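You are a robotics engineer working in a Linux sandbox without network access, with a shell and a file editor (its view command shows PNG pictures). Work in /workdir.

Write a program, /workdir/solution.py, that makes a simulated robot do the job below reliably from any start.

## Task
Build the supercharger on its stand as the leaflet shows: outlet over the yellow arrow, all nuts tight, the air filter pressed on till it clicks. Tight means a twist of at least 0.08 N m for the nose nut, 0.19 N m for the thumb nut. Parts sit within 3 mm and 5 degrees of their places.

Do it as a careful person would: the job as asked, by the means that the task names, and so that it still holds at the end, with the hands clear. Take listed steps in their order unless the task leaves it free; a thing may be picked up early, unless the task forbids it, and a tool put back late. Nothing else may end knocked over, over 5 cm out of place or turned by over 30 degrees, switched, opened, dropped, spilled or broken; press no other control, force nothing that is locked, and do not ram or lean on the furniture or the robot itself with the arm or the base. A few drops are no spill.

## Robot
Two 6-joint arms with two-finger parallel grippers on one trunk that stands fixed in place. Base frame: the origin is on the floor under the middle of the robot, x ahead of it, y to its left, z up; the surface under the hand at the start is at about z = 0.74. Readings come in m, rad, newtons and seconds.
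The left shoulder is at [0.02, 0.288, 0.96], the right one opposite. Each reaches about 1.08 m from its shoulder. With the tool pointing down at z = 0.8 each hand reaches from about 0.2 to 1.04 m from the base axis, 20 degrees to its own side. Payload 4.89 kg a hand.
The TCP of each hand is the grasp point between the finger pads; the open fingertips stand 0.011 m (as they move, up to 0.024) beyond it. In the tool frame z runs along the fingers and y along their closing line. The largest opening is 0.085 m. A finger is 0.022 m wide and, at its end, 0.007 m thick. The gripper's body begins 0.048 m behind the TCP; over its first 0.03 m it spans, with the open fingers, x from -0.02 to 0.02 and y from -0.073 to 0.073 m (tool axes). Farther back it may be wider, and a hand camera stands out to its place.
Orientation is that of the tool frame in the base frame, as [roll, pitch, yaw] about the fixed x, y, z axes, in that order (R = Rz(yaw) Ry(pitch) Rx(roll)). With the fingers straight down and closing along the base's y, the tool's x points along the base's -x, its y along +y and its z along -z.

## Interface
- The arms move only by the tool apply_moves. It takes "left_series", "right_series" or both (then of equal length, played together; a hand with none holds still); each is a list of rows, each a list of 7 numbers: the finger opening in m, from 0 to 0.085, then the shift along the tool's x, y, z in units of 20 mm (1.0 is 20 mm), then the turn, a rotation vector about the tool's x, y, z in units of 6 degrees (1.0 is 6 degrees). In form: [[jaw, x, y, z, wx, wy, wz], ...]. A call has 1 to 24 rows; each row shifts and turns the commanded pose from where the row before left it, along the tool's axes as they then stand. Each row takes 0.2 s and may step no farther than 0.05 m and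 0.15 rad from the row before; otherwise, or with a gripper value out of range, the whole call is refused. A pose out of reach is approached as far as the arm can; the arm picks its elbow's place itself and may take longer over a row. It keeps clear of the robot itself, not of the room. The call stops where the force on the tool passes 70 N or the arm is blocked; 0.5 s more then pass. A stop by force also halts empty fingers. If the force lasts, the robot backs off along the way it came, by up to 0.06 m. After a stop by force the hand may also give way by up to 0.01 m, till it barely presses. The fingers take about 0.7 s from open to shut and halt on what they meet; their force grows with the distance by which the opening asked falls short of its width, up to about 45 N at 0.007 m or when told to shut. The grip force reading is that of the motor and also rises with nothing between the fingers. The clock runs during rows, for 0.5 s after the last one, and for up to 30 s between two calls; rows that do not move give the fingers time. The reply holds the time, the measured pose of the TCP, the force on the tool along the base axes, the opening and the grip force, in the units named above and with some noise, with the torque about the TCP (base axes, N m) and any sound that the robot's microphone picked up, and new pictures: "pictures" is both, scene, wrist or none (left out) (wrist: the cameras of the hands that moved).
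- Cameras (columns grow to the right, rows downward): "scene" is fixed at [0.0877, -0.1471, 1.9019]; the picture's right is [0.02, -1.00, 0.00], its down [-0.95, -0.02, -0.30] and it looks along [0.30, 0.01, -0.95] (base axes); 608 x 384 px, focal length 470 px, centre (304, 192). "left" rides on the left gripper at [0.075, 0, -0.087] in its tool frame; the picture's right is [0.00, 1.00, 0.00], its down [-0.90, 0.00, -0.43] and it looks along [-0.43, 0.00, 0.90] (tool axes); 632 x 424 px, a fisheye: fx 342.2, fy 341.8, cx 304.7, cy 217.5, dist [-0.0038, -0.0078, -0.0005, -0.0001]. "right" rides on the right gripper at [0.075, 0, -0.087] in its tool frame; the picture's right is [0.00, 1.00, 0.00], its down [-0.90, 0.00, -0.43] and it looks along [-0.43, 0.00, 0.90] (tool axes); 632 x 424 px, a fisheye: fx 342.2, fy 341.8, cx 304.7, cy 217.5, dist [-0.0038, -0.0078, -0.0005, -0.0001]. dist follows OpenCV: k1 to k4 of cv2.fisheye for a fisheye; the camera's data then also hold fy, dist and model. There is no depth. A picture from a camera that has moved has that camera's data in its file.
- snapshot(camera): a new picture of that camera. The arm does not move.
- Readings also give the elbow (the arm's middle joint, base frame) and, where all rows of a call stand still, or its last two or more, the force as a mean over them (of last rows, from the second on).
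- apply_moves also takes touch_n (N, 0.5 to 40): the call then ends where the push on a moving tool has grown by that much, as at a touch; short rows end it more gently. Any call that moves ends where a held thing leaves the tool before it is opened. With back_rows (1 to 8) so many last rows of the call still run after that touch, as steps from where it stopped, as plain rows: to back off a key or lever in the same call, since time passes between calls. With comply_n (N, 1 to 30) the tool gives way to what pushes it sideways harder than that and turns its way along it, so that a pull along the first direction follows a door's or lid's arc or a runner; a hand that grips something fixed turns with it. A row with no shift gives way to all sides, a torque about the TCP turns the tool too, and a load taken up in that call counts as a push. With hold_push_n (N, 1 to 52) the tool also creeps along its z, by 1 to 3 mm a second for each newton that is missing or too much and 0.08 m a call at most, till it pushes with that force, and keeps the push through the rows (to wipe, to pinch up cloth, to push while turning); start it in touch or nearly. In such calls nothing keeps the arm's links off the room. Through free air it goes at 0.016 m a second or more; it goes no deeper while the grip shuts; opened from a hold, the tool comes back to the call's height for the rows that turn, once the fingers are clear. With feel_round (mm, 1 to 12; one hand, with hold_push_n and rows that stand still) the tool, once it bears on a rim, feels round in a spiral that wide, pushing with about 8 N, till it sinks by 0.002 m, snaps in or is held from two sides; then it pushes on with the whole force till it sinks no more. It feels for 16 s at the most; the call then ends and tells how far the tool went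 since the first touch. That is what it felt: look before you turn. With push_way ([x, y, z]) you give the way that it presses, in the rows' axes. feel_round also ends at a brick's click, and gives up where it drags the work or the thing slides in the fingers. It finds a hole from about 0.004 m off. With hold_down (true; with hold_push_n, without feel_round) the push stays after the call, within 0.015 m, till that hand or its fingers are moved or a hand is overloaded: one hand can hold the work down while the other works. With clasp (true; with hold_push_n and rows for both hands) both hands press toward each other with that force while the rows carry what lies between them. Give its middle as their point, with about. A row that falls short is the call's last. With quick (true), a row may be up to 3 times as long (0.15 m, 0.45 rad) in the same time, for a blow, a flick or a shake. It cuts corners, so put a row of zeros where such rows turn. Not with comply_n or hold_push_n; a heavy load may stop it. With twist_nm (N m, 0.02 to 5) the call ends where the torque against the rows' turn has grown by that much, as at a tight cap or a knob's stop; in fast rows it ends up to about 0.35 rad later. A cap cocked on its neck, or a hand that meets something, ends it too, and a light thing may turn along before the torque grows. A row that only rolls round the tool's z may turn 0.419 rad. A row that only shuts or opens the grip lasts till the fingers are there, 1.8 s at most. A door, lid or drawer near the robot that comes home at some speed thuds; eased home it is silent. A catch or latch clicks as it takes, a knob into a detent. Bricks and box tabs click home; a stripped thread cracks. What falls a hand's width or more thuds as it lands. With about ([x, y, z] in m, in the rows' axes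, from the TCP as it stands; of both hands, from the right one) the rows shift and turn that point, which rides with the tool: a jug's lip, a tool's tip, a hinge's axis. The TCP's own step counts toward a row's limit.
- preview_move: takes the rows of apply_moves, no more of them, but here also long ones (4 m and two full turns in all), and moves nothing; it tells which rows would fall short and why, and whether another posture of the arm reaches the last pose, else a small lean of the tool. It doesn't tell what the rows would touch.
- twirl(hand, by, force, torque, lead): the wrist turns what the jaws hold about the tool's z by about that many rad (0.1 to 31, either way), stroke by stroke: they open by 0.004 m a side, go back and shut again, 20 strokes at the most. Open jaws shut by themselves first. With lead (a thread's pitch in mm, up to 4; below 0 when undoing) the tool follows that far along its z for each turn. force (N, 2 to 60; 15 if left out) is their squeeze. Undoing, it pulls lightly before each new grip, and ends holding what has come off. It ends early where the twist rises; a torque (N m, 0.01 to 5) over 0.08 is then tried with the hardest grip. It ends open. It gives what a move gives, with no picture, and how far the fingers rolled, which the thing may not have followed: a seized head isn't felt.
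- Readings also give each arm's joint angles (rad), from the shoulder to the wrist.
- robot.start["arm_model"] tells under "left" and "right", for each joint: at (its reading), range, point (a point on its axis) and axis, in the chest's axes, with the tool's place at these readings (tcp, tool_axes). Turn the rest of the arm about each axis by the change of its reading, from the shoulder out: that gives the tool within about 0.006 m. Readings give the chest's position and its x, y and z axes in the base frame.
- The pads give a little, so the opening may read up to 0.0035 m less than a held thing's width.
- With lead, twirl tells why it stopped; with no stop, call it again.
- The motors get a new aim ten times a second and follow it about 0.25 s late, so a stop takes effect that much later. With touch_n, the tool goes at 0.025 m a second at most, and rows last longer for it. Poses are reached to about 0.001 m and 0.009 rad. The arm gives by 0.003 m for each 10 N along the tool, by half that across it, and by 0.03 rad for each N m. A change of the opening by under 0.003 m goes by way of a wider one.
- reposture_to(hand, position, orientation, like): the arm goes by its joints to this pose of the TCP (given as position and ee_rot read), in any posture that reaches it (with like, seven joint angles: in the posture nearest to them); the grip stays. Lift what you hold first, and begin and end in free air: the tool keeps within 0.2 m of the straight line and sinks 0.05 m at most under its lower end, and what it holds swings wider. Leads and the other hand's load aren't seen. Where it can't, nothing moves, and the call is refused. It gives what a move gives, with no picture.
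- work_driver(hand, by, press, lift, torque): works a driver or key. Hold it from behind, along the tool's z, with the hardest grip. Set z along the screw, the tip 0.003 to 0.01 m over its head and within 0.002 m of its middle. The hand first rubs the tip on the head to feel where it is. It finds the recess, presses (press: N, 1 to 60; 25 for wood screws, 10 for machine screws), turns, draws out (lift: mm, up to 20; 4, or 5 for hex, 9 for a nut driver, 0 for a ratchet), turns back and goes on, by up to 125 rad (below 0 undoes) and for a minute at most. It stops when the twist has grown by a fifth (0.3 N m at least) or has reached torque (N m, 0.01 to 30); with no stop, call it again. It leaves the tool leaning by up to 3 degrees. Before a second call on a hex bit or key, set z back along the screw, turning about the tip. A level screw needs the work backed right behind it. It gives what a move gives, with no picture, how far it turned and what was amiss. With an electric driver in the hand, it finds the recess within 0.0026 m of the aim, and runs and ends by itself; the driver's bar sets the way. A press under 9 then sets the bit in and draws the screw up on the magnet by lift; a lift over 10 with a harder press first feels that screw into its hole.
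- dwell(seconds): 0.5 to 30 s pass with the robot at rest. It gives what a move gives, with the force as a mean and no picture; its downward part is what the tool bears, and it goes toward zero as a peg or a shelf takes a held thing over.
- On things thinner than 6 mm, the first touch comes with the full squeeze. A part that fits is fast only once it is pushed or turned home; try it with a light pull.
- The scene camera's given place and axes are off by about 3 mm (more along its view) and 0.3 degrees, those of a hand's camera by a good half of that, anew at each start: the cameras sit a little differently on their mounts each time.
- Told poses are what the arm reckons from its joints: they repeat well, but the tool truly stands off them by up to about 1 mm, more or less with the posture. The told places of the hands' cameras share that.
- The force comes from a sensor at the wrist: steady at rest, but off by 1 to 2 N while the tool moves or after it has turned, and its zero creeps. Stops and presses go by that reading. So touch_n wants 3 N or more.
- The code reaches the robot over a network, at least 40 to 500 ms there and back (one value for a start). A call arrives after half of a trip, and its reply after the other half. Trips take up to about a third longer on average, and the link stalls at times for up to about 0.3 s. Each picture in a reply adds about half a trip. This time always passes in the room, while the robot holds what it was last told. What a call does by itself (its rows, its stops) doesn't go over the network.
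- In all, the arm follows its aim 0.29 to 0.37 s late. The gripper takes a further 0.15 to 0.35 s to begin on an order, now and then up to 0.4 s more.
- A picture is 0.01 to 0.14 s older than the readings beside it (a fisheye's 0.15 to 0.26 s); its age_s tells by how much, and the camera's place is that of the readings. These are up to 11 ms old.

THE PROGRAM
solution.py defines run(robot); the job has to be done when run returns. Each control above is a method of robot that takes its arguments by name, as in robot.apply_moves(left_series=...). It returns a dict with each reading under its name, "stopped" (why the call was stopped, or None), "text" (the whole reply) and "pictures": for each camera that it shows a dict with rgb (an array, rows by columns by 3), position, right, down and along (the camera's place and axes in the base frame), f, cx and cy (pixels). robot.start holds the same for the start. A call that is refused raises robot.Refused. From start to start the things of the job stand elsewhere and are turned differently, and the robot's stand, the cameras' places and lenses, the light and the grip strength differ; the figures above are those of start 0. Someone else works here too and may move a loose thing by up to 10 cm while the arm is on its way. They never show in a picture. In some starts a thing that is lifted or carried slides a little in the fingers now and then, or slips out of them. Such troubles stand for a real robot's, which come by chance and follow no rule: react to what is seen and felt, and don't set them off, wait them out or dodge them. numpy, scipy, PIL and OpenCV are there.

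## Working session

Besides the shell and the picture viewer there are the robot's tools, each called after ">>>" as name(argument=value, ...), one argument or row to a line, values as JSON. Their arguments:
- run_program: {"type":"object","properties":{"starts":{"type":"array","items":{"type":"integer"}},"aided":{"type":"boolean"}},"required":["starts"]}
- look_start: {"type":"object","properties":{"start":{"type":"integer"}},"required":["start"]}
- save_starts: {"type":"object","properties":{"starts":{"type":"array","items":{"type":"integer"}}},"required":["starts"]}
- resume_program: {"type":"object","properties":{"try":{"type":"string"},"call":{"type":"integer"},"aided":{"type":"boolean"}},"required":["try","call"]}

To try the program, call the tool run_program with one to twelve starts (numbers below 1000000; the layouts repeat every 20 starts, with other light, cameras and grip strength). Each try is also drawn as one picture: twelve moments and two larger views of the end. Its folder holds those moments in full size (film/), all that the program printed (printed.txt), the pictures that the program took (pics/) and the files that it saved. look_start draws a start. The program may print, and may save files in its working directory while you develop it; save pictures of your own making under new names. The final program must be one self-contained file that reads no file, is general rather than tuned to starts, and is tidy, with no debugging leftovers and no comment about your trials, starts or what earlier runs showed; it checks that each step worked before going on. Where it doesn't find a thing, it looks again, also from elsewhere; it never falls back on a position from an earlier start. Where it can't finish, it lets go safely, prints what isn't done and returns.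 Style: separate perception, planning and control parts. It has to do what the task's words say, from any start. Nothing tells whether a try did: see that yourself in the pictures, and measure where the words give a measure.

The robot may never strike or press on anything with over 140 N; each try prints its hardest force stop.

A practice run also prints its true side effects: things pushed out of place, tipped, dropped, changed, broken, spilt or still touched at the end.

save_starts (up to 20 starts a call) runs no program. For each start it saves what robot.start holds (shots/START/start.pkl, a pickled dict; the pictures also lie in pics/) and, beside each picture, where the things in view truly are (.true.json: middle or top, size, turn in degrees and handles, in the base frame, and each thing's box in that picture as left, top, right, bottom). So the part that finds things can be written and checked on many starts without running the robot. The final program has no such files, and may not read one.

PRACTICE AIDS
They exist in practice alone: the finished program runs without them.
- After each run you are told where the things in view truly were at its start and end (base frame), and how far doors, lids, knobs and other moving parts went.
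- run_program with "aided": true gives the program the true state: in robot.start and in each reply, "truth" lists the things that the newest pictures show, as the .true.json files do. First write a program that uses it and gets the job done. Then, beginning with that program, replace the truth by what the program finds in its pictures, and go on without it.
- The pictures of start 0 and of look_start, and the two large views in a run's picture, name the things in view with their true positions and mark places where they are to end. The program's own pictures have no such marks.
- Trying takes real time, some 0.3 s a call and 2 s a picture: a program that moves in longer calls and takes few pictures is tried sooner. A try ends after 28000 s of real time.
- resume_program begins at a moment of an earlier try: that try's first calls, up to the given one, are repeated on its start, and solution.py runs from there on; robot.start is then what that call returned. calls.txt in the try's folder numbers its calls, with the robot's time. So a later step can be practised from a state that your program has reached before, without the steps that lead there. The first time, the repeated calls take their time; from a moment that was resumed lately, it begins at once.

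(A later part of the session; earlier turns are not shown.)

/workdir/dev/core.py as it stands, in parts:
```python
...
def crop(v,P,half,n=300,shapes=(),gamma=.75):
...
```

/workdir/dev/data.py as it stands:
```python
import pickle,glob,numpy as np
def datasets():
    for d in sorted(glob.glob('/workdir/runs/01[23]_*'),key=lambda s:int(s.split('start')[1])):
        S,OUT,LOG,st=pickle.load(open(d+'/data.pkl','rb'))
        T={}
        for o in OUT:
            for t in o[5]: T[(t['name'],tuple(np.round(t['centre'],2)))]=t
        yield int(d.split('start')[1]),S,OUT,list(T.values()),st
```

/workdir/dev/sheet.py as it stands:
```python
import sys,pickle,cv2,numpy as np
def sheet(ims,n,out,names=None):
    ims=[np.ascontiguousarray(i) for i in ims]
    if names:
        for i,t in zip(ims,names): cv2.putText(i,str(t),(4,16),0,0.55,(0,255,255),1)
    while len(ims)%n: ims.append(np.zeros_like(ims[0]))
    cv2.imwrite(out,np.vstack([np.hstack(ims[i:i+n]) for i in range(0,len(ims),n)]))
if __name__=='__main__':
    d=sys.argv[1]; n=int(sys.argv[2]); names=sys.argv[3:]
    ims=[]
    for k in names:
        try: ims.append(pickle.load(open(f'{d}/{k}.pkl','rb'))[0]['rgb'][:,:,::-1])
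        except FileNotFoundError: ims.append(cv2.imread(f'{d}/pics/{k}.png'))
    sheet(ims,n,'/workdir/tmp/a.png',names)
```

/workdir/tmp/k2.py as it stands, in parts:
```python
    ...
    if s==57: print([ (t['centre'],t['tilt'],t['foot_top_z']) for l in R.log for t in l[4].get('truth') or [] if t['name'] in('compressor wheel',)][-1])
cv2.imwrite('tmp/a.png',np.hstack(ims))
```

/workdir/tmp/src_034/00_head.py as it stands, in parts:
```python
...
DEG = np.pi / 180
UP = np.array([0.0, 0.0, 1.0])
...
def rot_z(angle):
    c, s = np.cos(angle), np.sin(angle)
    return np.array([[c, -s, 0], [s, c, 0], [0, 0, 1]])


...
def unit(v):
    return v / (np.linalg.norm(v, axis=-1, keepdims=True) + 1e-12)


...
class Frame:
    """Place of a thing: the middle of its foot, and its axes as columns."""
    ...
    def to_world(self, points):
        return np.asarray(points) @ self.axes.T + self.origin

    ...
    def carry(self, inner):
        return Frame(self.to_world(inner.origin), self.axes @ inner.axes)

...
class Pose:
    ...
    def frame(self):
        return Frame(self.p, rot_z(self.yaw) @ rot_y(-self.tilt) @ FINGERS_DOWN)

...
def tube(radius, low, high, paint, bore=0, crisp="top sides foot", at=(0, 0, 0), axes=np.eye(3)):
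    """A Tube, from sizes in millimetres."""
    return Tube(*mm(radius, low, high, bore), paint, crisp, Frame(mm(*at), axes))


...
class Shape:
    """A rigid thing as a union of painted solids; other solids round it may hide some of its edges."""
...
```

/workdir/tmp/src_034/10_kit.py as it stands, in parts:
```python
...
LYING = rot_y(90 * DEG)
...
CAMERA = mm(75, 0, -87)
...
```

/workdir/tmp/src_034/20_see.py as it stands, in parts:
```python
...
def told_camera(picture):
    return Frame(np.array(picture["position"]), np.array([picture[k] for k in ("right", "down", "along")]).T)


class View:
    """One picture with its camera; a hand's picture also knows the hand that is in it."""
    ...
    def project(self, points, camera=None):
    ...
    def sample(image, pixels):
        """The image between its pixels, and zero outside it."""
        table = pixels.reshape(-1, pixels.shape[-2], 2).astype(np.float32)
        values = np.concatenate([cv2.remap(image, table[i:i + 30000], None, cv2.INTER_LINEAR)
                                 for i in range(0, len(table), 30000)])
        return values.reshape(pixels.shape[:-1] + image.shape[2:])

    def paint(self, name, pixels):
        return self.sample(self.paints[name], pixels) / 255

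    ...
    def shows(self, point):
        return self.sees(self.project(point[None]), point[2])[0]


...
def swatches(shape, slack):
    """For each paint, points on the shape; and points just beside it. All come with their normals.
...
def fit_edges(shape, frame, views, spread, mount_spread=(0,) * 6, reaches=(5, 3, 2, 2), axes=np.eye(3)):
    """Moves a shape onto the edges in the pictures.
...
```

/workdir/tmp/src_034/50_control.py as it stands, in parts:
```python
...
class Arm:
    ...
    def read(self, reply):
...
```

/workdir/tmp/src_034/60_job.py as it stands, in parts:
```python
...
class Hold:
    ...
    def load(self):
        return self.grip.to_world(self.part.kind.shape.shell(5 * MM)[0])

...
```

>>> run_program(
  starts=[60,61,63,65,69,70,72,74,77,79],
)

```text
start 60: the program ran to its end; ended at 1344 s after 805 calls; force stops 0; side effects: none; picture: runs/034_start60/film.png
truly, at the start (base frame, m): rotor middle [0.625, 0.065, 0.822], turned -90.0 degrees; stator middle [0.559, 0.045, 0.765], turned -83.0 degrees; cooling jacket middle [0.378, 0.038, 0.769], turned -128.0 degrees; long spacer middle [0.345, 0.116, 0.767], turned -9.0 degrees; long spacer middle [0.644, -0.063, 0.767], turned 67.0 degrees; long spacer middle [0.712, 0.186, 0.767], turned 77.0 degrees; long spacer middle [0.652, -0.169, 0.767], turned -32.0 degrees; back plate middle [0.506, 0.22, 0.749], turned -40.0 degrees; sealed bearing middle [0.318, 0.185, 0.746], turned -165.0 degrees; seal ring middle [0.477, -0.266, 0.748], turned 110.0 degrees; shaft collar middle [0.407, -0.039, 0.745], turned 133.0 degrees; compressor wheel middle [0.351, -0.184, 0.753], turned 76.0 degrees; volute middle [0.617, -0.466, 0.775], turned 86.0 degrees;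 outlet coupler middle [0.39, -0.26, 0.763], turned 90.0 degrees; nose nut middle [0.362, -0.349, 0.75], turned 134.0 degrees; thumb nut middle [0.421, -0.346, 0.748], turned -38.0 degrees
truly, at the end (base frame, m): rotor middle [0.54, -0.1, 0.814], turned -94.0 degrees; long spacer middle [0.54, -0.029, 0.793], turned -2.0 degrees; long spacer middle [0.54, -0.171, 0.793], turned -173.0 degrees; long spacer middle [0.611, -0.1, 0.793], turned 64.0 degrees; long spacer middle [0.469, -0.1, 0.793], turned -79.0 degrees; back plate middle [0.54, -0.1, 0.83], turned -90.0 degrees; sealed bearing middle [0.54, -0.1, 0.833], turned -177.0 degrees; seal ring middle [0.539, -0.1, 0.837], turned 155.0 degrees; shaft collar middle [0.54, -0.1, 0.844], turned 140.0 degrees; compressor wheel middle [0.54, -0.1, 0.862], turned 134.0 degrees; volute middle [0.539, -0.115, 0.864], turned -90.0 degrees; outlet coupler middle [0.493, -0.198, 0.847], turned 1.0 degrees; nose nut middle [0.54, -0.1, 0.885], turned 162.0 degrees; thumb nut middle [0.54, -0.029, 0.873], turned 21.0 degrees; thumb nut middle [0.54, -0.171, 0.873], turned 51.0 degrees; thumb nut middle [0.611, -0.1, 0.873], turned 77.0 degrees
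All the steps of the leaflet were carried out.

start 61: the program ran to its end; ended at 1475 s after 932 calls; force stops 0; side effects: none; picture: runs/034_start61/film.png
truly, at the start (base frame, m): rotor middle [0.775, 0.115, 0.822], turned -90.0 degrees; stator middle [0.675, 0.079, 0.765], turned 13.0 degrees; cooling jacket middle [0.484, 0.242, 0.769], turned -103.0 degrees; long spacer middle [0.84, 0.302, 0.767], turned -176.0 degrees; long spacer middle [0.514, 0.337, 0.767], turned -57.0 degrees; long spacer middle [0.556, -0.122, 0.767], turned 26.0 degrees; long spacer middle [0.748, -0.082, 0.777], turned -62.0 degrees; back plate middle [0.66, 0.267, 0.749], turned -59.0 degrees; sealed bearing middle [0.872, 0.229, 0.746], turned -23.0 degrees; seal ring middle [0.481, 0.129, 0.748], turned -70.0 degrees; shaft collar middle [0.54, -0.04, 0.745], turned 140.0 degrees; compressor wheel middle [0.486, 0.04, 0.753], turned -96.0 degrees; volute middle [0.698, -0.379, 0.775], turned -92.0 degrees; outlet coupler middle [0.54, -0.21, 0.763], turned 90.0 degrees; nose nut middle [0.553, 0.029, 0.75], turned 19.0 degrees; thumb nut middle [0.502, -0.354, 0.748], turned -2.0 degrees
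truly, at the end (base frame, m): cooling jacket middle [0.69, -0.05, 0.792], turned -146.0 degrees; long spacer middle [0.69, -0.121, 0.793], turned 59.0 degrees; long spacer middle [0.619, -0.05, 0.793], turned -88.0 degrees; back plate middle [0.69, -0.05, 0.83], turned -90.0 degrees; compressor wheel middle [0.69, -0.05, 0.862], turned -167.0 degrees; volute middle [0.69, -0.066, 0.864], turned -90.0 degrees; outlet coupler middle [0.644, -0.149, 0.847], turned 174.0 degrees; nose nut middle [0.69, -0.05, 0.885], turned 14.0 degrees; thumb nut middle [0.761, -0.05, 0.873], turned 3.0 degrees; thumb nut middle [0.619, -0.05, 0.873], turned 99.0 degrees; thumb nut middle [0.69, -0.121, 0.873], turned 105.0 degrees; thumb nut middle [0.69, 0.021, 0.873], turned 170.0 degrees; air filter middle [0.69, -0.05, 0.914], turned -90.0 degrees
spacer: it slipped in the fingers
compressor wheel: it slipped in the fingers
thumb nut: it slipped in the fingers
thumb nut: it is no longer where it was
All the steps of the leaflet were carried out.

start 63: the program ran to its end; ended at 1837 s after 986 calls; force stops 0; side effects: none; picture: runs/034_start63/film.png
truly, at the start (base frame, m): rotor middle [0.625, 0.065, 0.822], turned -90.0 degrees; stator middle [0.693, 0.221, 0.765], turned 107.0 degrees; cooling jacket middle [0.665, -0.147, 0.769], turned -5.0 degrees; long spacer middle [0.676, -0.005, 0.767], turned 110.0 degrees; long spacer middle [0.773, 0.228, 0.767], turned -98.0 degrees; long spacer middle [0.571, -0.06, 0.777], turned 27.0 degrees; long spacer middle [0.492, -0.117, 0.777], turned 177.0 degrees; back plate middle [0.473, 0.204, 0.749], turned -37.0 degrees; sealed bearing middle [0.321, -0.004, 0.746], turned -168.0 degrees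; seal ring middle [0.414, 0.04, 0.748], turned -103.0 degrees; shaft collar middle [0.327, 0.281, 0.745], turned 31.0 degrees; compressor wheel middle [0.403, -0.177, 0.753], turned -11.0 degrees; volute middle [0.573, -0.461, 0.775], turned -26.0 degrees; outlet coupler middle [0.39, -0.26, 0.763], turned 90.0 degrees; nose nut middle [0.509, -0.231, 0.75], turned -158.0 degrees; thumb nut middle [0.39, -0.347, 0.748], turned 25.0 degrees
truly, at the end (base frame, m): rotor middle [0.54, -0.1, 0.814], turned -94.0 degrees; long spacer middle [0.54, -0.171, 0.793], turned 100.0 degrees; long spacer middle [0.469, -0.1, 0.793], turned -150.0 degrees; long spacer middle [0.611, -0.1, 0.793], turned 51.0 degrees; long spacer middle [0.54, -0.029, 0.793], turned -126.0 degrees; back plate middle [0.54, -0.1, 0.83], turned -90.0 degrees; sealed bearing middle [0.54, -0.1, 0.833], turned -150.0 degrees; seal ring middle [0.54, -0.099, 0.837], turned -118.0 degrees; shaft collar middle [0.54, -0.1, 0.844], turned 135.0 degrees; compressor wheel middle [0.54, -0.1, 0.862], turned 135.0 degrees; volute middle [0.54, -0.115, 0.864], turned -90.0 degrees; outlet coupler middle [0.494, -0.198, 0.847], turned 179.0 degrees; nose nut middle [0.54, -0.1, 0.885], turned 122.0 degrees; thumb nut middle [0.611, -0.1, 0.873], turned 12.0 degrees; thumb nut middle [0.54, -0.029, 0.873], turned 91.0 degrees; thumb nut middle [0.54, -0.171, 0.873], turned 104.0 degrees
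thumb nut: it slipped in the fingers
air filter: it slipped in the fingers
All the steps of the leaflet were carried out.

start 65: the program ran to its end; ended at 1344 s after 787 calls; force stops 0; side effects: none; picture: runs/034_start65/film.png
truly, at the start (base frame, m): rotor middle [0.675, 0.215, 0.822], turned -90.0 degrees; stator middle [0.527, 0.191, 0.765], turned -77.0 degrees; cooling jacket middle [0.421, 0.203, 0.769], turned 122.0 degrees; long spacer middle [0.582, 0.281, 0.767], turned 105.0 degrees; long spacer middle [0.739, 0.106, 0.767], turned 35.0 degrees; long spacer middle [0.597, 0.245, 0.767], turned 107.0 degrees; long spacer middle [0.63, 0.0, 0.777], turned 51.0 degrees; back plate middle [0.558, 0.435, 0.749], turned -107.0 degrees; sealed bearing middle [0.512, 0.272, 0.746], turned -105.0 degrees; seal ring middle [0.406, 0.011, 0.748], turned -14.0 degrees; shaft collar middle [0.379, 0.279, 0.745], turned -99.0 degrees; compressor wheel middle [0.376, -0.079, 0.753], turned 93.0 degrees; volute middle [0.596, -0.309, 0.775], turned 44.0 degrees; outlet coupler middle [0.44, -0.11, 0.763], turned 90.0 degrees; nose nut middle [0.739, -0.077, 0.75], turned -133.0 degrees; thumb nut middle [0.608, -0.086, 0.748], turned 180.0 degrees
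truly, at the end (base frame, m): rotor middle [0.59, 0.05, 0.814], turned -94.0 degrees; long spacer middle [0.661, 0.05, 0.793], turned 150.0 degrees; long spacer middle [0.519, 0.05, 0.793], turned 23.0 degrees; long spacer middle [0.59, 0.121, 0.793], turned 86.0 degrees; long spacer middle [0.59, -0.021, 0.793], turned -167.0 degrees; back plate middle [0.59, 0.05, 0.83], turned -180.0 degrees; sealed bearing middle [0.59, 0.05, 0.833], turned -137.0 degrees; seal ring middle [0.59, 0.05, 0.837], turned -30.0 degrees; shaft collar middle [0.59, 0.05, 0.844], turned -137.0 degrees; compressor wheel middle [0.59, 0.05, 0.862], turned 108.0 degrees; volute middle [0.59, 0.034, 0.864], turned -90.0 degrees; outlet coupler middle [0.543, -0.048, 0.847], turned 177.0 degrees; nose nut middle [0.59, 0.05, 0.885], turned -126.0 degrees; thumb nut middle [0.519, 0.05, 0.873], turned 54.0 degrees; thumb nut middle [0.59, -0.021, 0.873], turned -49.0 degrees; thumb nut middle [0.661, 0.05, 0.873], turned -180.0 degrees
All the steps of the leaflet were carried out.

start 69: the program ran to its end; ended at 720 s after 469 calls; force stops 0; side effects: none; picture: runs/034_start69/film.png
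truly, at the start (base frame, m): rotor middle [0.625, 0.115, 0.822], turned -90.0 degrees; stator middle [0.541, 0.112, 0.765], turned -70.0 degrees; cooling jacket middle [0.358, 0.149, 0.769], turned -158.0 degrees; long spacer middle [0.638, 0.196, 0.775], turned -60.0 degrees; long spacer middle [0.778, 0.305, 0.767], turned -37.0 degrees; long spacer middle [0.679, 0.002, 0.767], turned 43.0 degrees; long spacer middle [0.658, -0.185, 0.767], turned 23.0 degrees; back plate middle [0.497, 0.37, 0.749], turned -15.0 degrees; sealed bearing middle [0.438, 0.099, 0.746], turned -60.0 degrees; seal ring middle [0.392, -0.022, 0.748], turned -79.0 degrees; shaft collar middle [0.803, 0.142, 0.745], turned 14.0 degrees; compressor wheel middle [0.345, -0.122, 0.753], turned -77.0 degrees; volute middle [0.605, -0.345, 0.775], turned -88.0 degrees; outlet coupler middle [0.39, -0.21, 0.763], turned 90.0 degrees; nose nut middle [0.329, 0.057, 0.75], turned -36.0 degrees; thumb nut middle [0.322, -0.288, 0.748], turned 60.0 degrees
truly, at the end (base frame, m): rotor middle [0.54, -0.05, 0.814], turned -93.0 degrees; cooling jacket middle [0.54, -0.05, 0.792], turned -171.0 degrees; long spacer middle [0.54, 0.021, 0.793], turned -104.0 degrees; long spacer middle [0.611, -0.05, 0.793], turned -57.0 degrees; long spacer middle [0.54, -0.121, 0.793], turned 53.0 degrees; long spacer middle [0.469, -0.05, 0.793], turned 54.0 degrees; back plate middle [0.54, -0.05, 0.83], turned -90.0 degrees; sealed bearing middle [0.433, 0.091, 0.753], turned -28.0 degrees; seal ring middle [0.392, -0.022, 0.748], turned -79.0 degrees; shaft collar middle [0.803, 0.142, 0.745], turned 14.0 degrees; compressor wheel middle [0.345, -0.122, 0.753], turned -77.0 degrees; volute middle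 [0.605, -0.345, 0.775], turned -88.0 degrees; outlet coupler middle [0.39, -0.21, 0.763], turned 90.0 degrees; nose nut middle [0.329, 0.057, 0.75], turned -36.0 degrees; thumb nut middle [0.322, -0.288, 0.748], turned 60.0 degrees; thumb nut middle [0.412, -0.31, 0.748], turned -138.0 degrees
bearing: it slipped in the fingers
bearing: it is not to be seen
bearing: it is not to be seen
bearing: it is not to be seen
bearing: it is not to be seen
bearing: it is not to be seen
bearing: it is not to be seen
bearing: it is not to be seen
bearing: it is not to be seen
bearing: it is not to be seen
Stopped: the bearing could not be fitted. Not done: bearing, seal ring, shaft collar, compressor wheel, nose nut, volute, thumb nut, thumb nut, thumb nut, thumb nut, outlet coupler, air filter.

start 70: the program ran to its end; ended at 1520 s after 968 calls; force stops 0; side effects: none; picture: runs/034_start70/film.png
truly, at the start (base frame, m): rotor middle [0.725, 0.215, 0.822], turned -90.0 degrees; stator middle [0.644, 0.173, 0.765], turned 140.0 degrees; cooling jacket middle [0.554, 0.239, 0.769], turned -113.0 degrees; long spacer middle [0.493, 0.06, 0.767], turned 179.0 degrees; long spacer middle [0.784, 0.019, 0.767], turned -23.0 degrees; long spacer middle [0.661, 0.001, 0.777], turned -155.0 degrees; long spacer middle [0.697, 0.009, 0.777], turned -178.0 degrees; back plate middle [0.611, 0.482, 0.749], turned -85.0 degrees; sealed bearing middle [0.642, 0.274, 0.746], turned 147.0 degrees; seal ring middle [0.474, 0.123, 0.748], turned 150.0 degrees; shaft collar middle [0.568, 0.307, 0.745], turned -100.0 degrees; compressor wheel middle [0.452, -0.021, 0.753], turned -73.0 degrees; volute middle [0.677, -0.275, 0.775], turned -58.0 degrees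; outlet coupler middle [0.49, -0.11, 0.763], turned 90.0 degrees; nose nut middle [0.441, 0.044, 0.75], turned 60.0 degrees; thumb nut middle [0.571, -0.097, 0.748], turned 20.0 degrees
truly, at the end (base frame, m): cooling jacket middle [0.64, 0.05, 0.792], turned -68.0 degrees; long spacer middle [0.64, -0.021, 0.793], turned 172.0 degrees; long spacer middle [0.569, 0.05, 0.793], turned 0.0 degrees; long spacer middle [0.711, 0.05, 0.793], turned 142.0 degrees; long spacer middle [0.64, 0.121, 0.793], turned 101.0 degrees; back plate middle [0.641, 0.05, 0.83], turned -90.0 degrees; seal ring middle [0.64, 0.051, 0.837], turned -149.0 degrees; compressor wheel middle [0.64, 0.05, 0.862], turned -74.0 degrees; volute middle [0.64, 0.034, 0.864], turned -90.0 degrees; outlet coupler middle [0.593, -0.048, 0.847], turned 177.0 degrees; nose nut middle [0.64, 0.05, 0.885], turned 70.0 degrees; thumb nut middle [0.64, -0.021, 0.873], turned 43.0 degrees; thumb nut middle [0.711, 0.05, 0.873], turned 128.0 degrees; thumb nut middle [0.569, 0.05, 0.873], turned 154.0 degrees; thumb nut middle [0.64, 0.121, 0.873], turned -154.0 degrees; air filter middle [0.64, 0.05, 0.914], turned -72.0 degrees
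cooling jacket: it is no longer where it was
All the steps of the leaflet were carried out.

start 72: the program ran to its end; ended at 1256 s after 812 calls; force stops 0; side effects: none; picture: runs/034_start72/film.png
truly, at the start (base frame, m): rotor middle [0.725, 0.215, 0.822], turned -90.0 degrees; stator middle [0.716, 0.471, 0.765], turned 77.0 degrees; cooling jacket middle [0.561, 0.191, 0.769], turned -90.0 degrees; long spacer middle [0.871, 0.292, 0.767], turned -60.0 degrees; long spacer middle [0.701, 0.125, 0.777], turned 171.0 degrees; long spacer middle [0.502, 0.257, 0.767], turned -73.0 degrees; long spacer middle [0.585, 0.263, 0.767], turned -101.0 degrees; back plate middle [0.534, 0.438, 0.749], turned -22.0 degrees; sealed bearing middle [0.451, 0.25, 0.746], turned -2.0 degrees; seal ring middle [0.769, 0.086, 0.748], turned -90.0 degrees; shaft collar middle [0.491, 0.108, 0.745], turned -119.0 degrees; compressor wheel middle [0.434, -0.219, 0.753], turned 56.0 degrees; volute middle [0.653, -0.283, 0.775], turned -97.0 degrees; outlet coupler middle [0.49, -0.11, 0.763], turned 90.0 degrees; nose nut middle [0.642, 0.206, 0.75], turned 153.0 degrees; thumb nut middle [0.525, -0.303, 0.748], turned 26.0 degrees
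truly, at the end (base frame, m): cooling jacket middle [0.64, 0.049, 0.792], turned -122.0 degrees; long spacer middle [0.64, 0.121, 0.793], turned -101.0 degrees; long spacer middle [0.711, 0.05, 0.793], turned -141.0 degrees; long spacer middle [0.64, -0.021, 0.793], turned -95.0 degrees; long spacer middle [0.569, 0.05, 0.793], turned -143.0 degrees; back plate middle [0.64, 0.05, 0.83], turned -90.0 degrees; seal ring middle [0.64, 0.051, 0.837], turned 30.0 degrees; compressor wheel middle [0.64, 0.05, 0.862], turned 72.0 degrees; volute middle [0.64, 0.035, 0.864], turned -90.0 degrees; outlet coupler middle [0.594, -0.049, 0.847], turned 105.0 degrees; nose nut middle [0.64, 0.05, 0.885], turned -178.0 degrees; thumb nut middle [0.64, 0.121, 0.873], turned 71.0 degrees; thumb nut middle [0.569, 0.05, 0.873], turned 103.0 degrees; thumb nut middle [0.711, 0.05, 0.873], turned -6.0 degrees; thumb nut middle [0.64, -0.021, 0.873], turned -149.0 degrees; air filter middle [0.64, 0.05, 0.914], turned 155.0 degrees
All the steps of the leaflet were carried out.

start 74: the program ran to its end; ended at 1376 s after 806 calls; force stops 0; side effects: none; picture: runs/034_start74/film.png
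truly, at the start (base frame, m): rotor middle [0.675, 0.215, 0.822], turned -90.0 degrees; stator middle [0.537, 0.179, 0.765], turned -37.0 degrees; cooling jacket middle [0.836, 0.345, 0.769], turned -69.0 degrees; long spacer middle [0.799, 0.203, 0.767], turned 166.0 degrees; long spacer middle [0.665, 0.519, 0.767], turned 41.0 degrees; long spacer middle [0.378, 0.321, 0.767], turned 49.0 degrees; long spacer middle [0.625, -0.034, 0.777], turned -14.0 degrees; back plate middle [0.518, 0.342, 0.749], turned -18.0 degrees; sealed bearing middle [0.376, 0.264, 0.746], turned -77.0 degrees; seal ring middle [0.428, 0.069, 0.748], turned -85.0 degrees; shaft collar middle [0.435, -0.018, 0.745], turned 155.0 degrees; compressor wheel middle [0.518, -0.093, 0.753], turned -91.0 degrees; volute middle [0.6, -0.296, 0.775], turned 77.0 degrees; outlet coupler middle [0.44, -0.11, 0.763], turned 90.0 degrees; nose nut middle [0.398, -0.193, 0.75], turned -171.0 degrees; thumb nut middle [0.582, -0.132, 0.748], turned 12.0 degrees
truly, at the end (base frame, m): cooling jacket middle [0.59, 0.05, 0.792], turned -114.0 degrees; long spacer middle [0.59, -0.021, 0.793], turned 166.0 degrees; long spacer middle [0.59, 0.121, 0.793], turned -12.0 degrees; long spacer middle [0.661, 0.05, 0.793], turned 46.0 degrees; long spacer middle [0.519, 0.05, 0.793], turned 8.0 degrees; back plate middle [0.59, 0.05, 0.83], turned -90.0 degrees; compressor wheel middle [0.59, 0.05, 0.862], turned -104.0 degrees; volute middle [0.59, 0.034, 0.864], turned -90.0 degrees; outlet coupler middle [0.544, -0.049, 0.847], turned 4.0 degrees; nose nut middle [0.59, 0.05, 0.885], turned -159.0 degrees; thumb nut middle [0.519, 0.05, 0.873], turned 19.0 degrees; thumb nut middle [0.59, 0.121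, 0.873], turned 129.0 degrees; thumb nut middle [0.59, -0.021, 0.873], turned 118.0 degrees; thumb nut middle [0.661, 0.05, 0.873], turned -129.0 degrees; air filter middle [0.59, 0.05, 0.915], turned -87.0 degrees
volute: it is no longer where it was
All the steps of the leaflet were carried out.

start 77: the program ran to its end; ended at 1573 s after 988 calls; force stops 0; side effects: none; picture: runs/034_start77/film.png
truly, at the start (base frame, m): rotor middle [0.775, 0.215, 0.822], turned -90.0 degrees; stator middle [0.875, 0.344, 0.765], turned 103.0 degrees; cooling jacket middle [0.591, 0.22, 0.769], turned -112.0 degrees; long spacer middle [0.641, -0.014, 0.777], turned -66.0 degrees; long spacer middle [0.524, 0.196, 0.767], turned 56.0 degrees; long spacer middle [0.746, 0.014, 0.777], turned 28.0 degrees; long spacer middle [0.67, 0.123, 0.777], turned -59.0 degrees; back plate middle [0.642, 0.414, 0.749], turned -12.0 degrees; sealed bearing middle [0.483, 0.304, 0.746], turned -169.0 degrees; seal ring middle [0.53, 0.117, 0.748], turned -91.0 degrees; shaft collar middle [0.48, 0.188, 0.745], turned 113.0 degrees; compressor wheel middle [0.527, 0.026, 0.753], turned -12.0 degrees; volute middle [0.726, -0.263, 0.775], turned -15.0 degrees; outlet coupler middle [0.54, -0.11, 0.763], turned 90.0 degrees; nose nut middle [0.819, 0.103, 0.75], turned -129.0 degrees; thumb nut middle [0.696, -0.108, 0.748], turned -123.0 degrees
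truly, at the end (base frame, m): cooling jacket middle [0.69, 0.05, 0.792], turned -163.0 degrees; long spacer middle [0.69, 0.121, 0.793], turned 9.0 degrees; long spacer middle [0.69, -0.021, 0.793], turned 124.0 degrees; long spacer middle [0.619, 0.05, 0.793], turned -33.0 degrees; long spacer middle [0.761, 0.049, 0.793], turned -35.0 degrees; back plate middle [0.69, 0.05, 0.83], turned -90.0 degrees; seal ring middle [0.69, 0.05, 0.837], turned -31.0 degrees; compressor wheel middle [0.69, 0.05, 0.862], turned -37.0 degrees; volute middle [0.69, 0.034, 0.864], turned -90.0 degrees; outlet coupler middle [0.644, -0.048, 0.847], turned 0.0 degrees; nose nut middle [0.69, 0.05, 0.885], turned -130.0 degrees; thumb nut middle [0.69, -0.021, 0.873], turned -160.0 degrees; thumb nut middle [0.69, 0.121, 0.873], turned -26.0 degrees; thumb nut middle [0.761, 0.05, 0.873], turned -16.0 degrees; thumb nut middle [0.619, 0.05, 0.873], turned 114.0 degrees; air filter middle [0.69, 0.05, 0.914], turned -66.0 degrees
spacer: it fell off
bearing: it is no longer where it was
All the steps of the leaflet were carried out.

start 79: the program ran to its end; ended at 1528 s after 983 calls; force stops 0; side effects: none; picture: runs/034_start79/film.png
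truly, at the start (base frame, m): rotor middle [0.925, 0.165, 0.822], turned -90.0 degrees; stator middle [0.81, 0.186, 0.765], turned -97.0 degrees; cooling jacket middle [0.702, 0.184, 0.769], turned -84.0 degrees; long spacer middle [0.886, 0.106, 0.767], turned 61.0 degrees; long spacer middle [0.86, -0.069, 0.777], turned 21.0 degrees; long spacer middle [1.116, 0.284, 0.767], turned -143.0 degrees; long spacer middle [0.987, 0.251, 0.767], turned 156.0 degrees; back plate middle [0.743, 0.368, 0.749], turned 83.0 degrees; sealed bearing middle [0.612, 0.276, 0.746], turned 127.0 degrees; seal ring middle [0.637, 0.077, 0.748], turned -153.0 degrees; shaft collar middle [0.88, 0.122, 0.745], turned 33.0 degrees; compressor wheel middle [0.648, -0.011, 0.753], turned -87.0 degrees; volute middle [0.819, -0.347, 0.775], turned 85.0 degrees; outlet coupler middle [0.69, -0.16, 0.763], turned 90.0 degrees; nose nut middle [0.636, -0.328, 0.75], turned 113.0 degrees; thumb nut middle [0.615, -0.122, 0.748], turned 134.0 degrees
truly, at the end (base frame, m): rotor middle [0.84, 0.0, 0.814], turned -94.0 degrees; cooling jacket middle [0.84, 0.0, 0.792], turned -116.0 degrees; long spacer middle [0.84, 0.071, 0.793], turned 31.0 degrees; long spacer middle [0.769, 0.0, 0.793], turned 35.0 degrees; long spacer middle [0.84, -0.071, 0.793], turned -123.0 degrees; back plate middle [0.84, 0.0, 0.83], turned 0.0 degrees; seal ring middle [0.84, 0.001, 0.837], turned -93.0 degrees; compressor wheel middle [0.84, 0.0, 0.862], turned -43.0 degrees; volute middle [0.84, -0.016, 0.864], turned -90.0 degrees; outlet coupler middle [0.793, -0.098, 0.847], turned 2.0 degrees; thumb nut middle [0.84, -0.071, 0.873], turned 169.0 degrees; thumb nut middle [0.911, 0.0, 0.873], turned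 -165.0 degrees; thumb nut middle [0.769, 0.0, 0.873], turned 35.0 degrees; thumb nut middle [0.84, 0.071, 0.873], turned -20.0 degrees; air filter middle [0.84, 0.0, 0.914], turned 159.0 degrees
bearing: it is no longer where it was
compressor wheel: it slipped in the fingers
All the steps of the leaflet were carried out.
```

```bash
cd /workdir; rm -f tmp/a.png; ls runs/034_start69/pics | grep png | tail -62 | head -12 | tr '\n' ' '; cat runs/034_start69/pics/$(ls runs/034_start69/pics | grep json | tail -1) | tr -d ' \n' | cut -c1-600; cat > tmp/k3.py <<'EOF'
exec(open('dev/core.py').read())
import json
def fviews(run):
    out={}
    for f in sorted(glob.glob(f'/workdir/runs/{run}/pics/*.png'),key=lambda f:int(f.split('/')[-1].split('_')[0])):
        if 'scene' in f or '/000_' in f: continue
        out[int(f.split('/')[-1].split('_')[0])]=f
    return out
def fview(f,opening=.085):
    pic=json.load(open(f[:-4]+'.json')); pic=pic.get('camera',pic) if isinstance(pic.get('camera'),dict) else pic; pic['rgb']=cv2.imread(f)[:,:,::-1].copy()
    cam=told_camera(pic); T=Frame(CAMERA,np.array([[0,1,0],[-.9,0,-.43],[-.43,0,.9]]).T/[1,.9974,.9974])
    return View(pic,cam.carry(T.inverse),opening)
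EOF
cat > tmp/k4.py <<'EOF'
exec(open('tmp/k3.py').read())
F=fviews('034_start69'); P=np.array([.433,.091,.753]); ns=sorted(F)[-63:]; ims=[]
for n in ns:
    v=fview(F[n])
    if v.shows(P) and len(ims)<12:
        im=crop(v,P,.03,200); cv2.putText(im,'%d d%.0f'%(n,np.linalg.norm(v.eye-P)*1e3),(2,14),0,.5,(0,0,255)); ims.append(im)
ims+=[ims[0]*0]*(12-len(ims)); cv2.imwrite('tmp/a.png',np.vstack([np.hstack(ims[:6]),np.hstack(ims[6:])]))
EOF
python3 tmp/k4.py
```

```text
327_right.png 329_right.png 331_right.png 337_left.png 339_left.png 341_left.png 346_left.png 348_left.png 351_left.png 354_left.png 356_left.png 361_right.png {"position":[0.3886,0.1304,1.1487],"right":[0.7651,0.6439,-0.0035],"down":[0.5819,-0.6892,0.4316],"along":[0.2755,-0.3323,-0.9021],"f":342.2,"cx":304.7,"cy":217.5,"fy":341.8,"dist":[-0.0038,-0.0078,-0.0005,-0.0001],"model":"fisheye","age_s":0.198}
```

View /workdir/tmp/a.png

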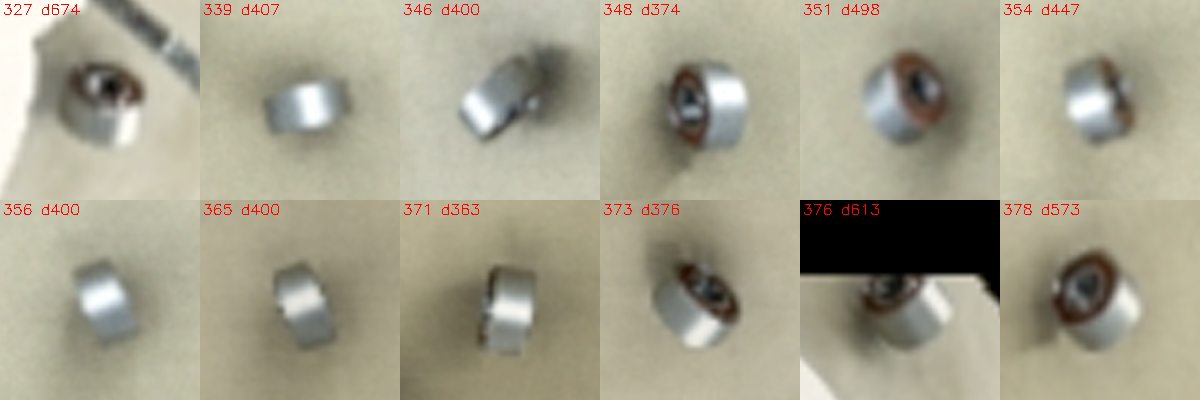

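```bash
cd /workdir; cat > tmp/k5.py <<'EOF'
exec(open('tmp/k3.py').read())
F=fviews('034_start69'); P=np.array([.433,.091,.753]); ns=sorted(F)[-63:]
V=[(n,fview(F[n])) for n in ns[:30]]; V=[(n,v) for n,v in V if v.shows(P) and np.linalg.norm(v.eye-P)<.5]
SH=Shape(tube(13,0.3,11.7,'grey',bore=11),tube(11,0,12,'rose',bore=7.6,crisp='top foot'),tube(7.6,.3,11.7,'steel',bore=5.3,crisp=''))
best=max((fit_edges(SH,Frame(P,rot_z(a*DEG)).carry(Frame(-LYING[:,2]*.006,LYING)),[v for n,v in V],[.003,.003,0,0,0,.1]) for a in range(0,180,15)),key=lambda f:f.support)
print(best.support,best.frame.axes[:,2],best.frame.to_world(UP*.006)*1e3)
pat,halo=swatches(SH,0.)
for n,v in V:
    f=fit_edges(SH,best.frame,[v],[.002,.002,0,0,0,.01]); out='%d sup %.2f '%(n,f.support)
    rgb=cv2.GaussianBlur(v.picture['rgb'].astype(np.float32),(0,0),.7); log=np.log(rgb+8); ch=np.stack([log[...,0]-log[...,1],log[...,1]-log[...,2],log.max(-1)],-1)
    ch=ch-np.median(ch[v.paints['bench']>200],axis=0)
    for nm,(p,nr) in pat.items():
        w=(nr@f.frame.axes.T@unit(v.eye-P)).clip(0); px=v.project(f.frame.to_world(p))
        if w.sum()<1e-6: continue
        out+='| %s face %.2f ryv %s '%(nm,w.mean(),(View.sample(ch.astype(np.float32),px)*w[:,None]).sum(0).__truediv__(w.sum()).round(2).tolist())+' '.join('%s %.2f'%(q,(v.paint(q,px)*w).sum()/w.sum()) for q in ('grey','rose','copper','dark'))
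    print(out)
EOF
python3 tmp/k5.py; grep -n "kind\.shape\|kind.shape" src/*.py | cut -c1-150 | wc -l; for r in 026 027 033; do grep -h "## has\|## looked" runs/${r}_*/trace.txt | grep -E "axis z -?0 |z-?0 m|axis z -1|z-1 m" | awk '{print $3,$4}' ; done | sed 's/ \[.*//; s/ missing//' | sort | uniq -c
```

```text
0.7383283132530121 [0.49 0.87 0.  ] [434.4   91.89 753.  ]
339 sup 0.98 | grey face 0.21 ryv [-0.06, -0.13, -0.23] grey 0.72 rose 0.01 copper 0.02 dark 0.00| rose face 0.01 ryv [-0.04, -0.09, -0.28] grey 0.49 rose 0.00 copper 0.00 dark 0.00
346 sup 0.84 | grey face 0.23 ryv [-0.06, -0.16, -0.15] grey 0.76 rose 0.01 copper 0.00 dark 0.01| rose face 0.09 ryv [-0.04, -0.15, -0.44] grey 0.70 rose 0.00 copper 0.00 dark 0.01
348 sup 0.88 | grey face 0.27 ryv [-0.03, -0.13, -0.23] grey 0.68 rose 0.04 copper 0.03 dark 0.02| rose face 0.26 ryv [0.13, -0.03, -0.9] grey 0.26 rose 0.00 copper 0.35 dark 0.18
351 sup 0.84 | grey face 0.27 ryv [-0.0, -0.1, -0.35] grey 0.53 rose 0.08 copper 0.06 dark 0.00| rose face 0.30 ryv [0.2, -0.0, -0.73] grey 0.12 rose 0.05 copper 0.54 dark 0.03
354 sup 0.89 | grey face 0.25 ryv [-0.03, -0.11, -0.29] grey 0.60 rose 0.01 copper 0.02 dark 0.00| rose face 0.14 ryv [0.07, -0.01, -0.67] grey 0.22 rose 0.00 copper 0.10 dark 0.03
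356 sup 0.86 | grey face 0.21 ryv [-0.06, -0.14, -0.17] grey 0.72 rose 0.00 copper 0.01 dark 0.00| rose face 0.02 ryv [-0.05, -0.11, -0.25] grey 0.64 rose 0.00 copper 0.00 dark 0.00
365 sup 0.97 | grey face 0.21 ryv [-0.06, -0.14, -0.26] grey 0.69 rose 0.01 copper 0.00 dark 0.00| rose face 0.02 ryv [-0.04, -0.1, -0.34] grey 0.40 rose 0.00 copper 0.00 dark 0.00
371 sup 0.83 | grey face 0.23 ryv [-0.05, -0.11, -0.34] grey 0.63 rose 0.00 copper 0.00 dark 0.02| rose face 0.07 ryv [-0.0, -0.01, -0.81] grey 0.23 rose 0.00 copper 0.00 dark 0.17
373 sup 0.86 | grey face 0.26 ryv [-0.03, -0.08, -0.38] grey 0.50 rose 0.01 copper 0.01 dark 0.03| rose face 0.22 ryv [0.14, 0.03, -1.03] grey 0.06 rose 0.00 copper 0.34 dark 0.30
380 sup 0.87 | grey face 0.26 ryv [-0.03, -0.1, -0.28] grey 0.55 rose 0.02 copper 0.01 dark 0.03| rose face 0.21 ryv [0.09, -0.0, -0.96] grey 0.16 rose 0.01 copper 0.26 dark 0.29
387 sup 0.73 | grey face 0.22 ryv [-0.06, -0.14, -0.17] grey 0.71 rose 0.00 copper 0.01 dark 0.00| rose face 0.06 ryv [-0.02, -0.08, -0.4] grey 0.40 rose 0.00 copper 0.00 dark 0.00
389 sup 0.83 | grey face 0.26 ryv [-0.03, -0.12, -0.19] grey 0.65 rose 0.05 copper 0.03 dark 0.00| rose face 0.21 ryv [0.1, -0.03, -0.79] grey 0.26 rose 0.02 copper 0.26 dark 0.13
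395 sup 0.91 | grey face 0.24 ryv [-0.05, -0.13, -0.29] grey 0.67 rose 0.03 copper 0.02 dark 0.04| rose face 0.11 ryv [0.02, -0.04, -1.1] grey 0.15 rose 0.00 copper 0.01 dark 0.40
397 sup 0.79 | grey face 0.27 ryv [-0.0, -0.11, -0.21] grey 0.56 rose 0.05 copper 0.03 dark 0.00| rose face 0.36 ryv [0.13, -0.05, -0.71] grey 0.24 rose 0.04 copper 0.30 dark 0.05
402 sup 0.87 | grey face 0.21 ryv [-0.06, -0.14, -0.22] grey 0.74 rose 0.03 copper 0.03 dark 0.00| rose face 0.01 ryv [-0.04, -0.1, -0.31] grey 0.59 rose 0.00 copper 0.00 dark 0.00
14
      1 air filter
      1 cooling jacket
      1 nose nut
      6 outlet coupler
     11 shaft collar
     23 spacer
      9 stator
     54 thumb nut
```

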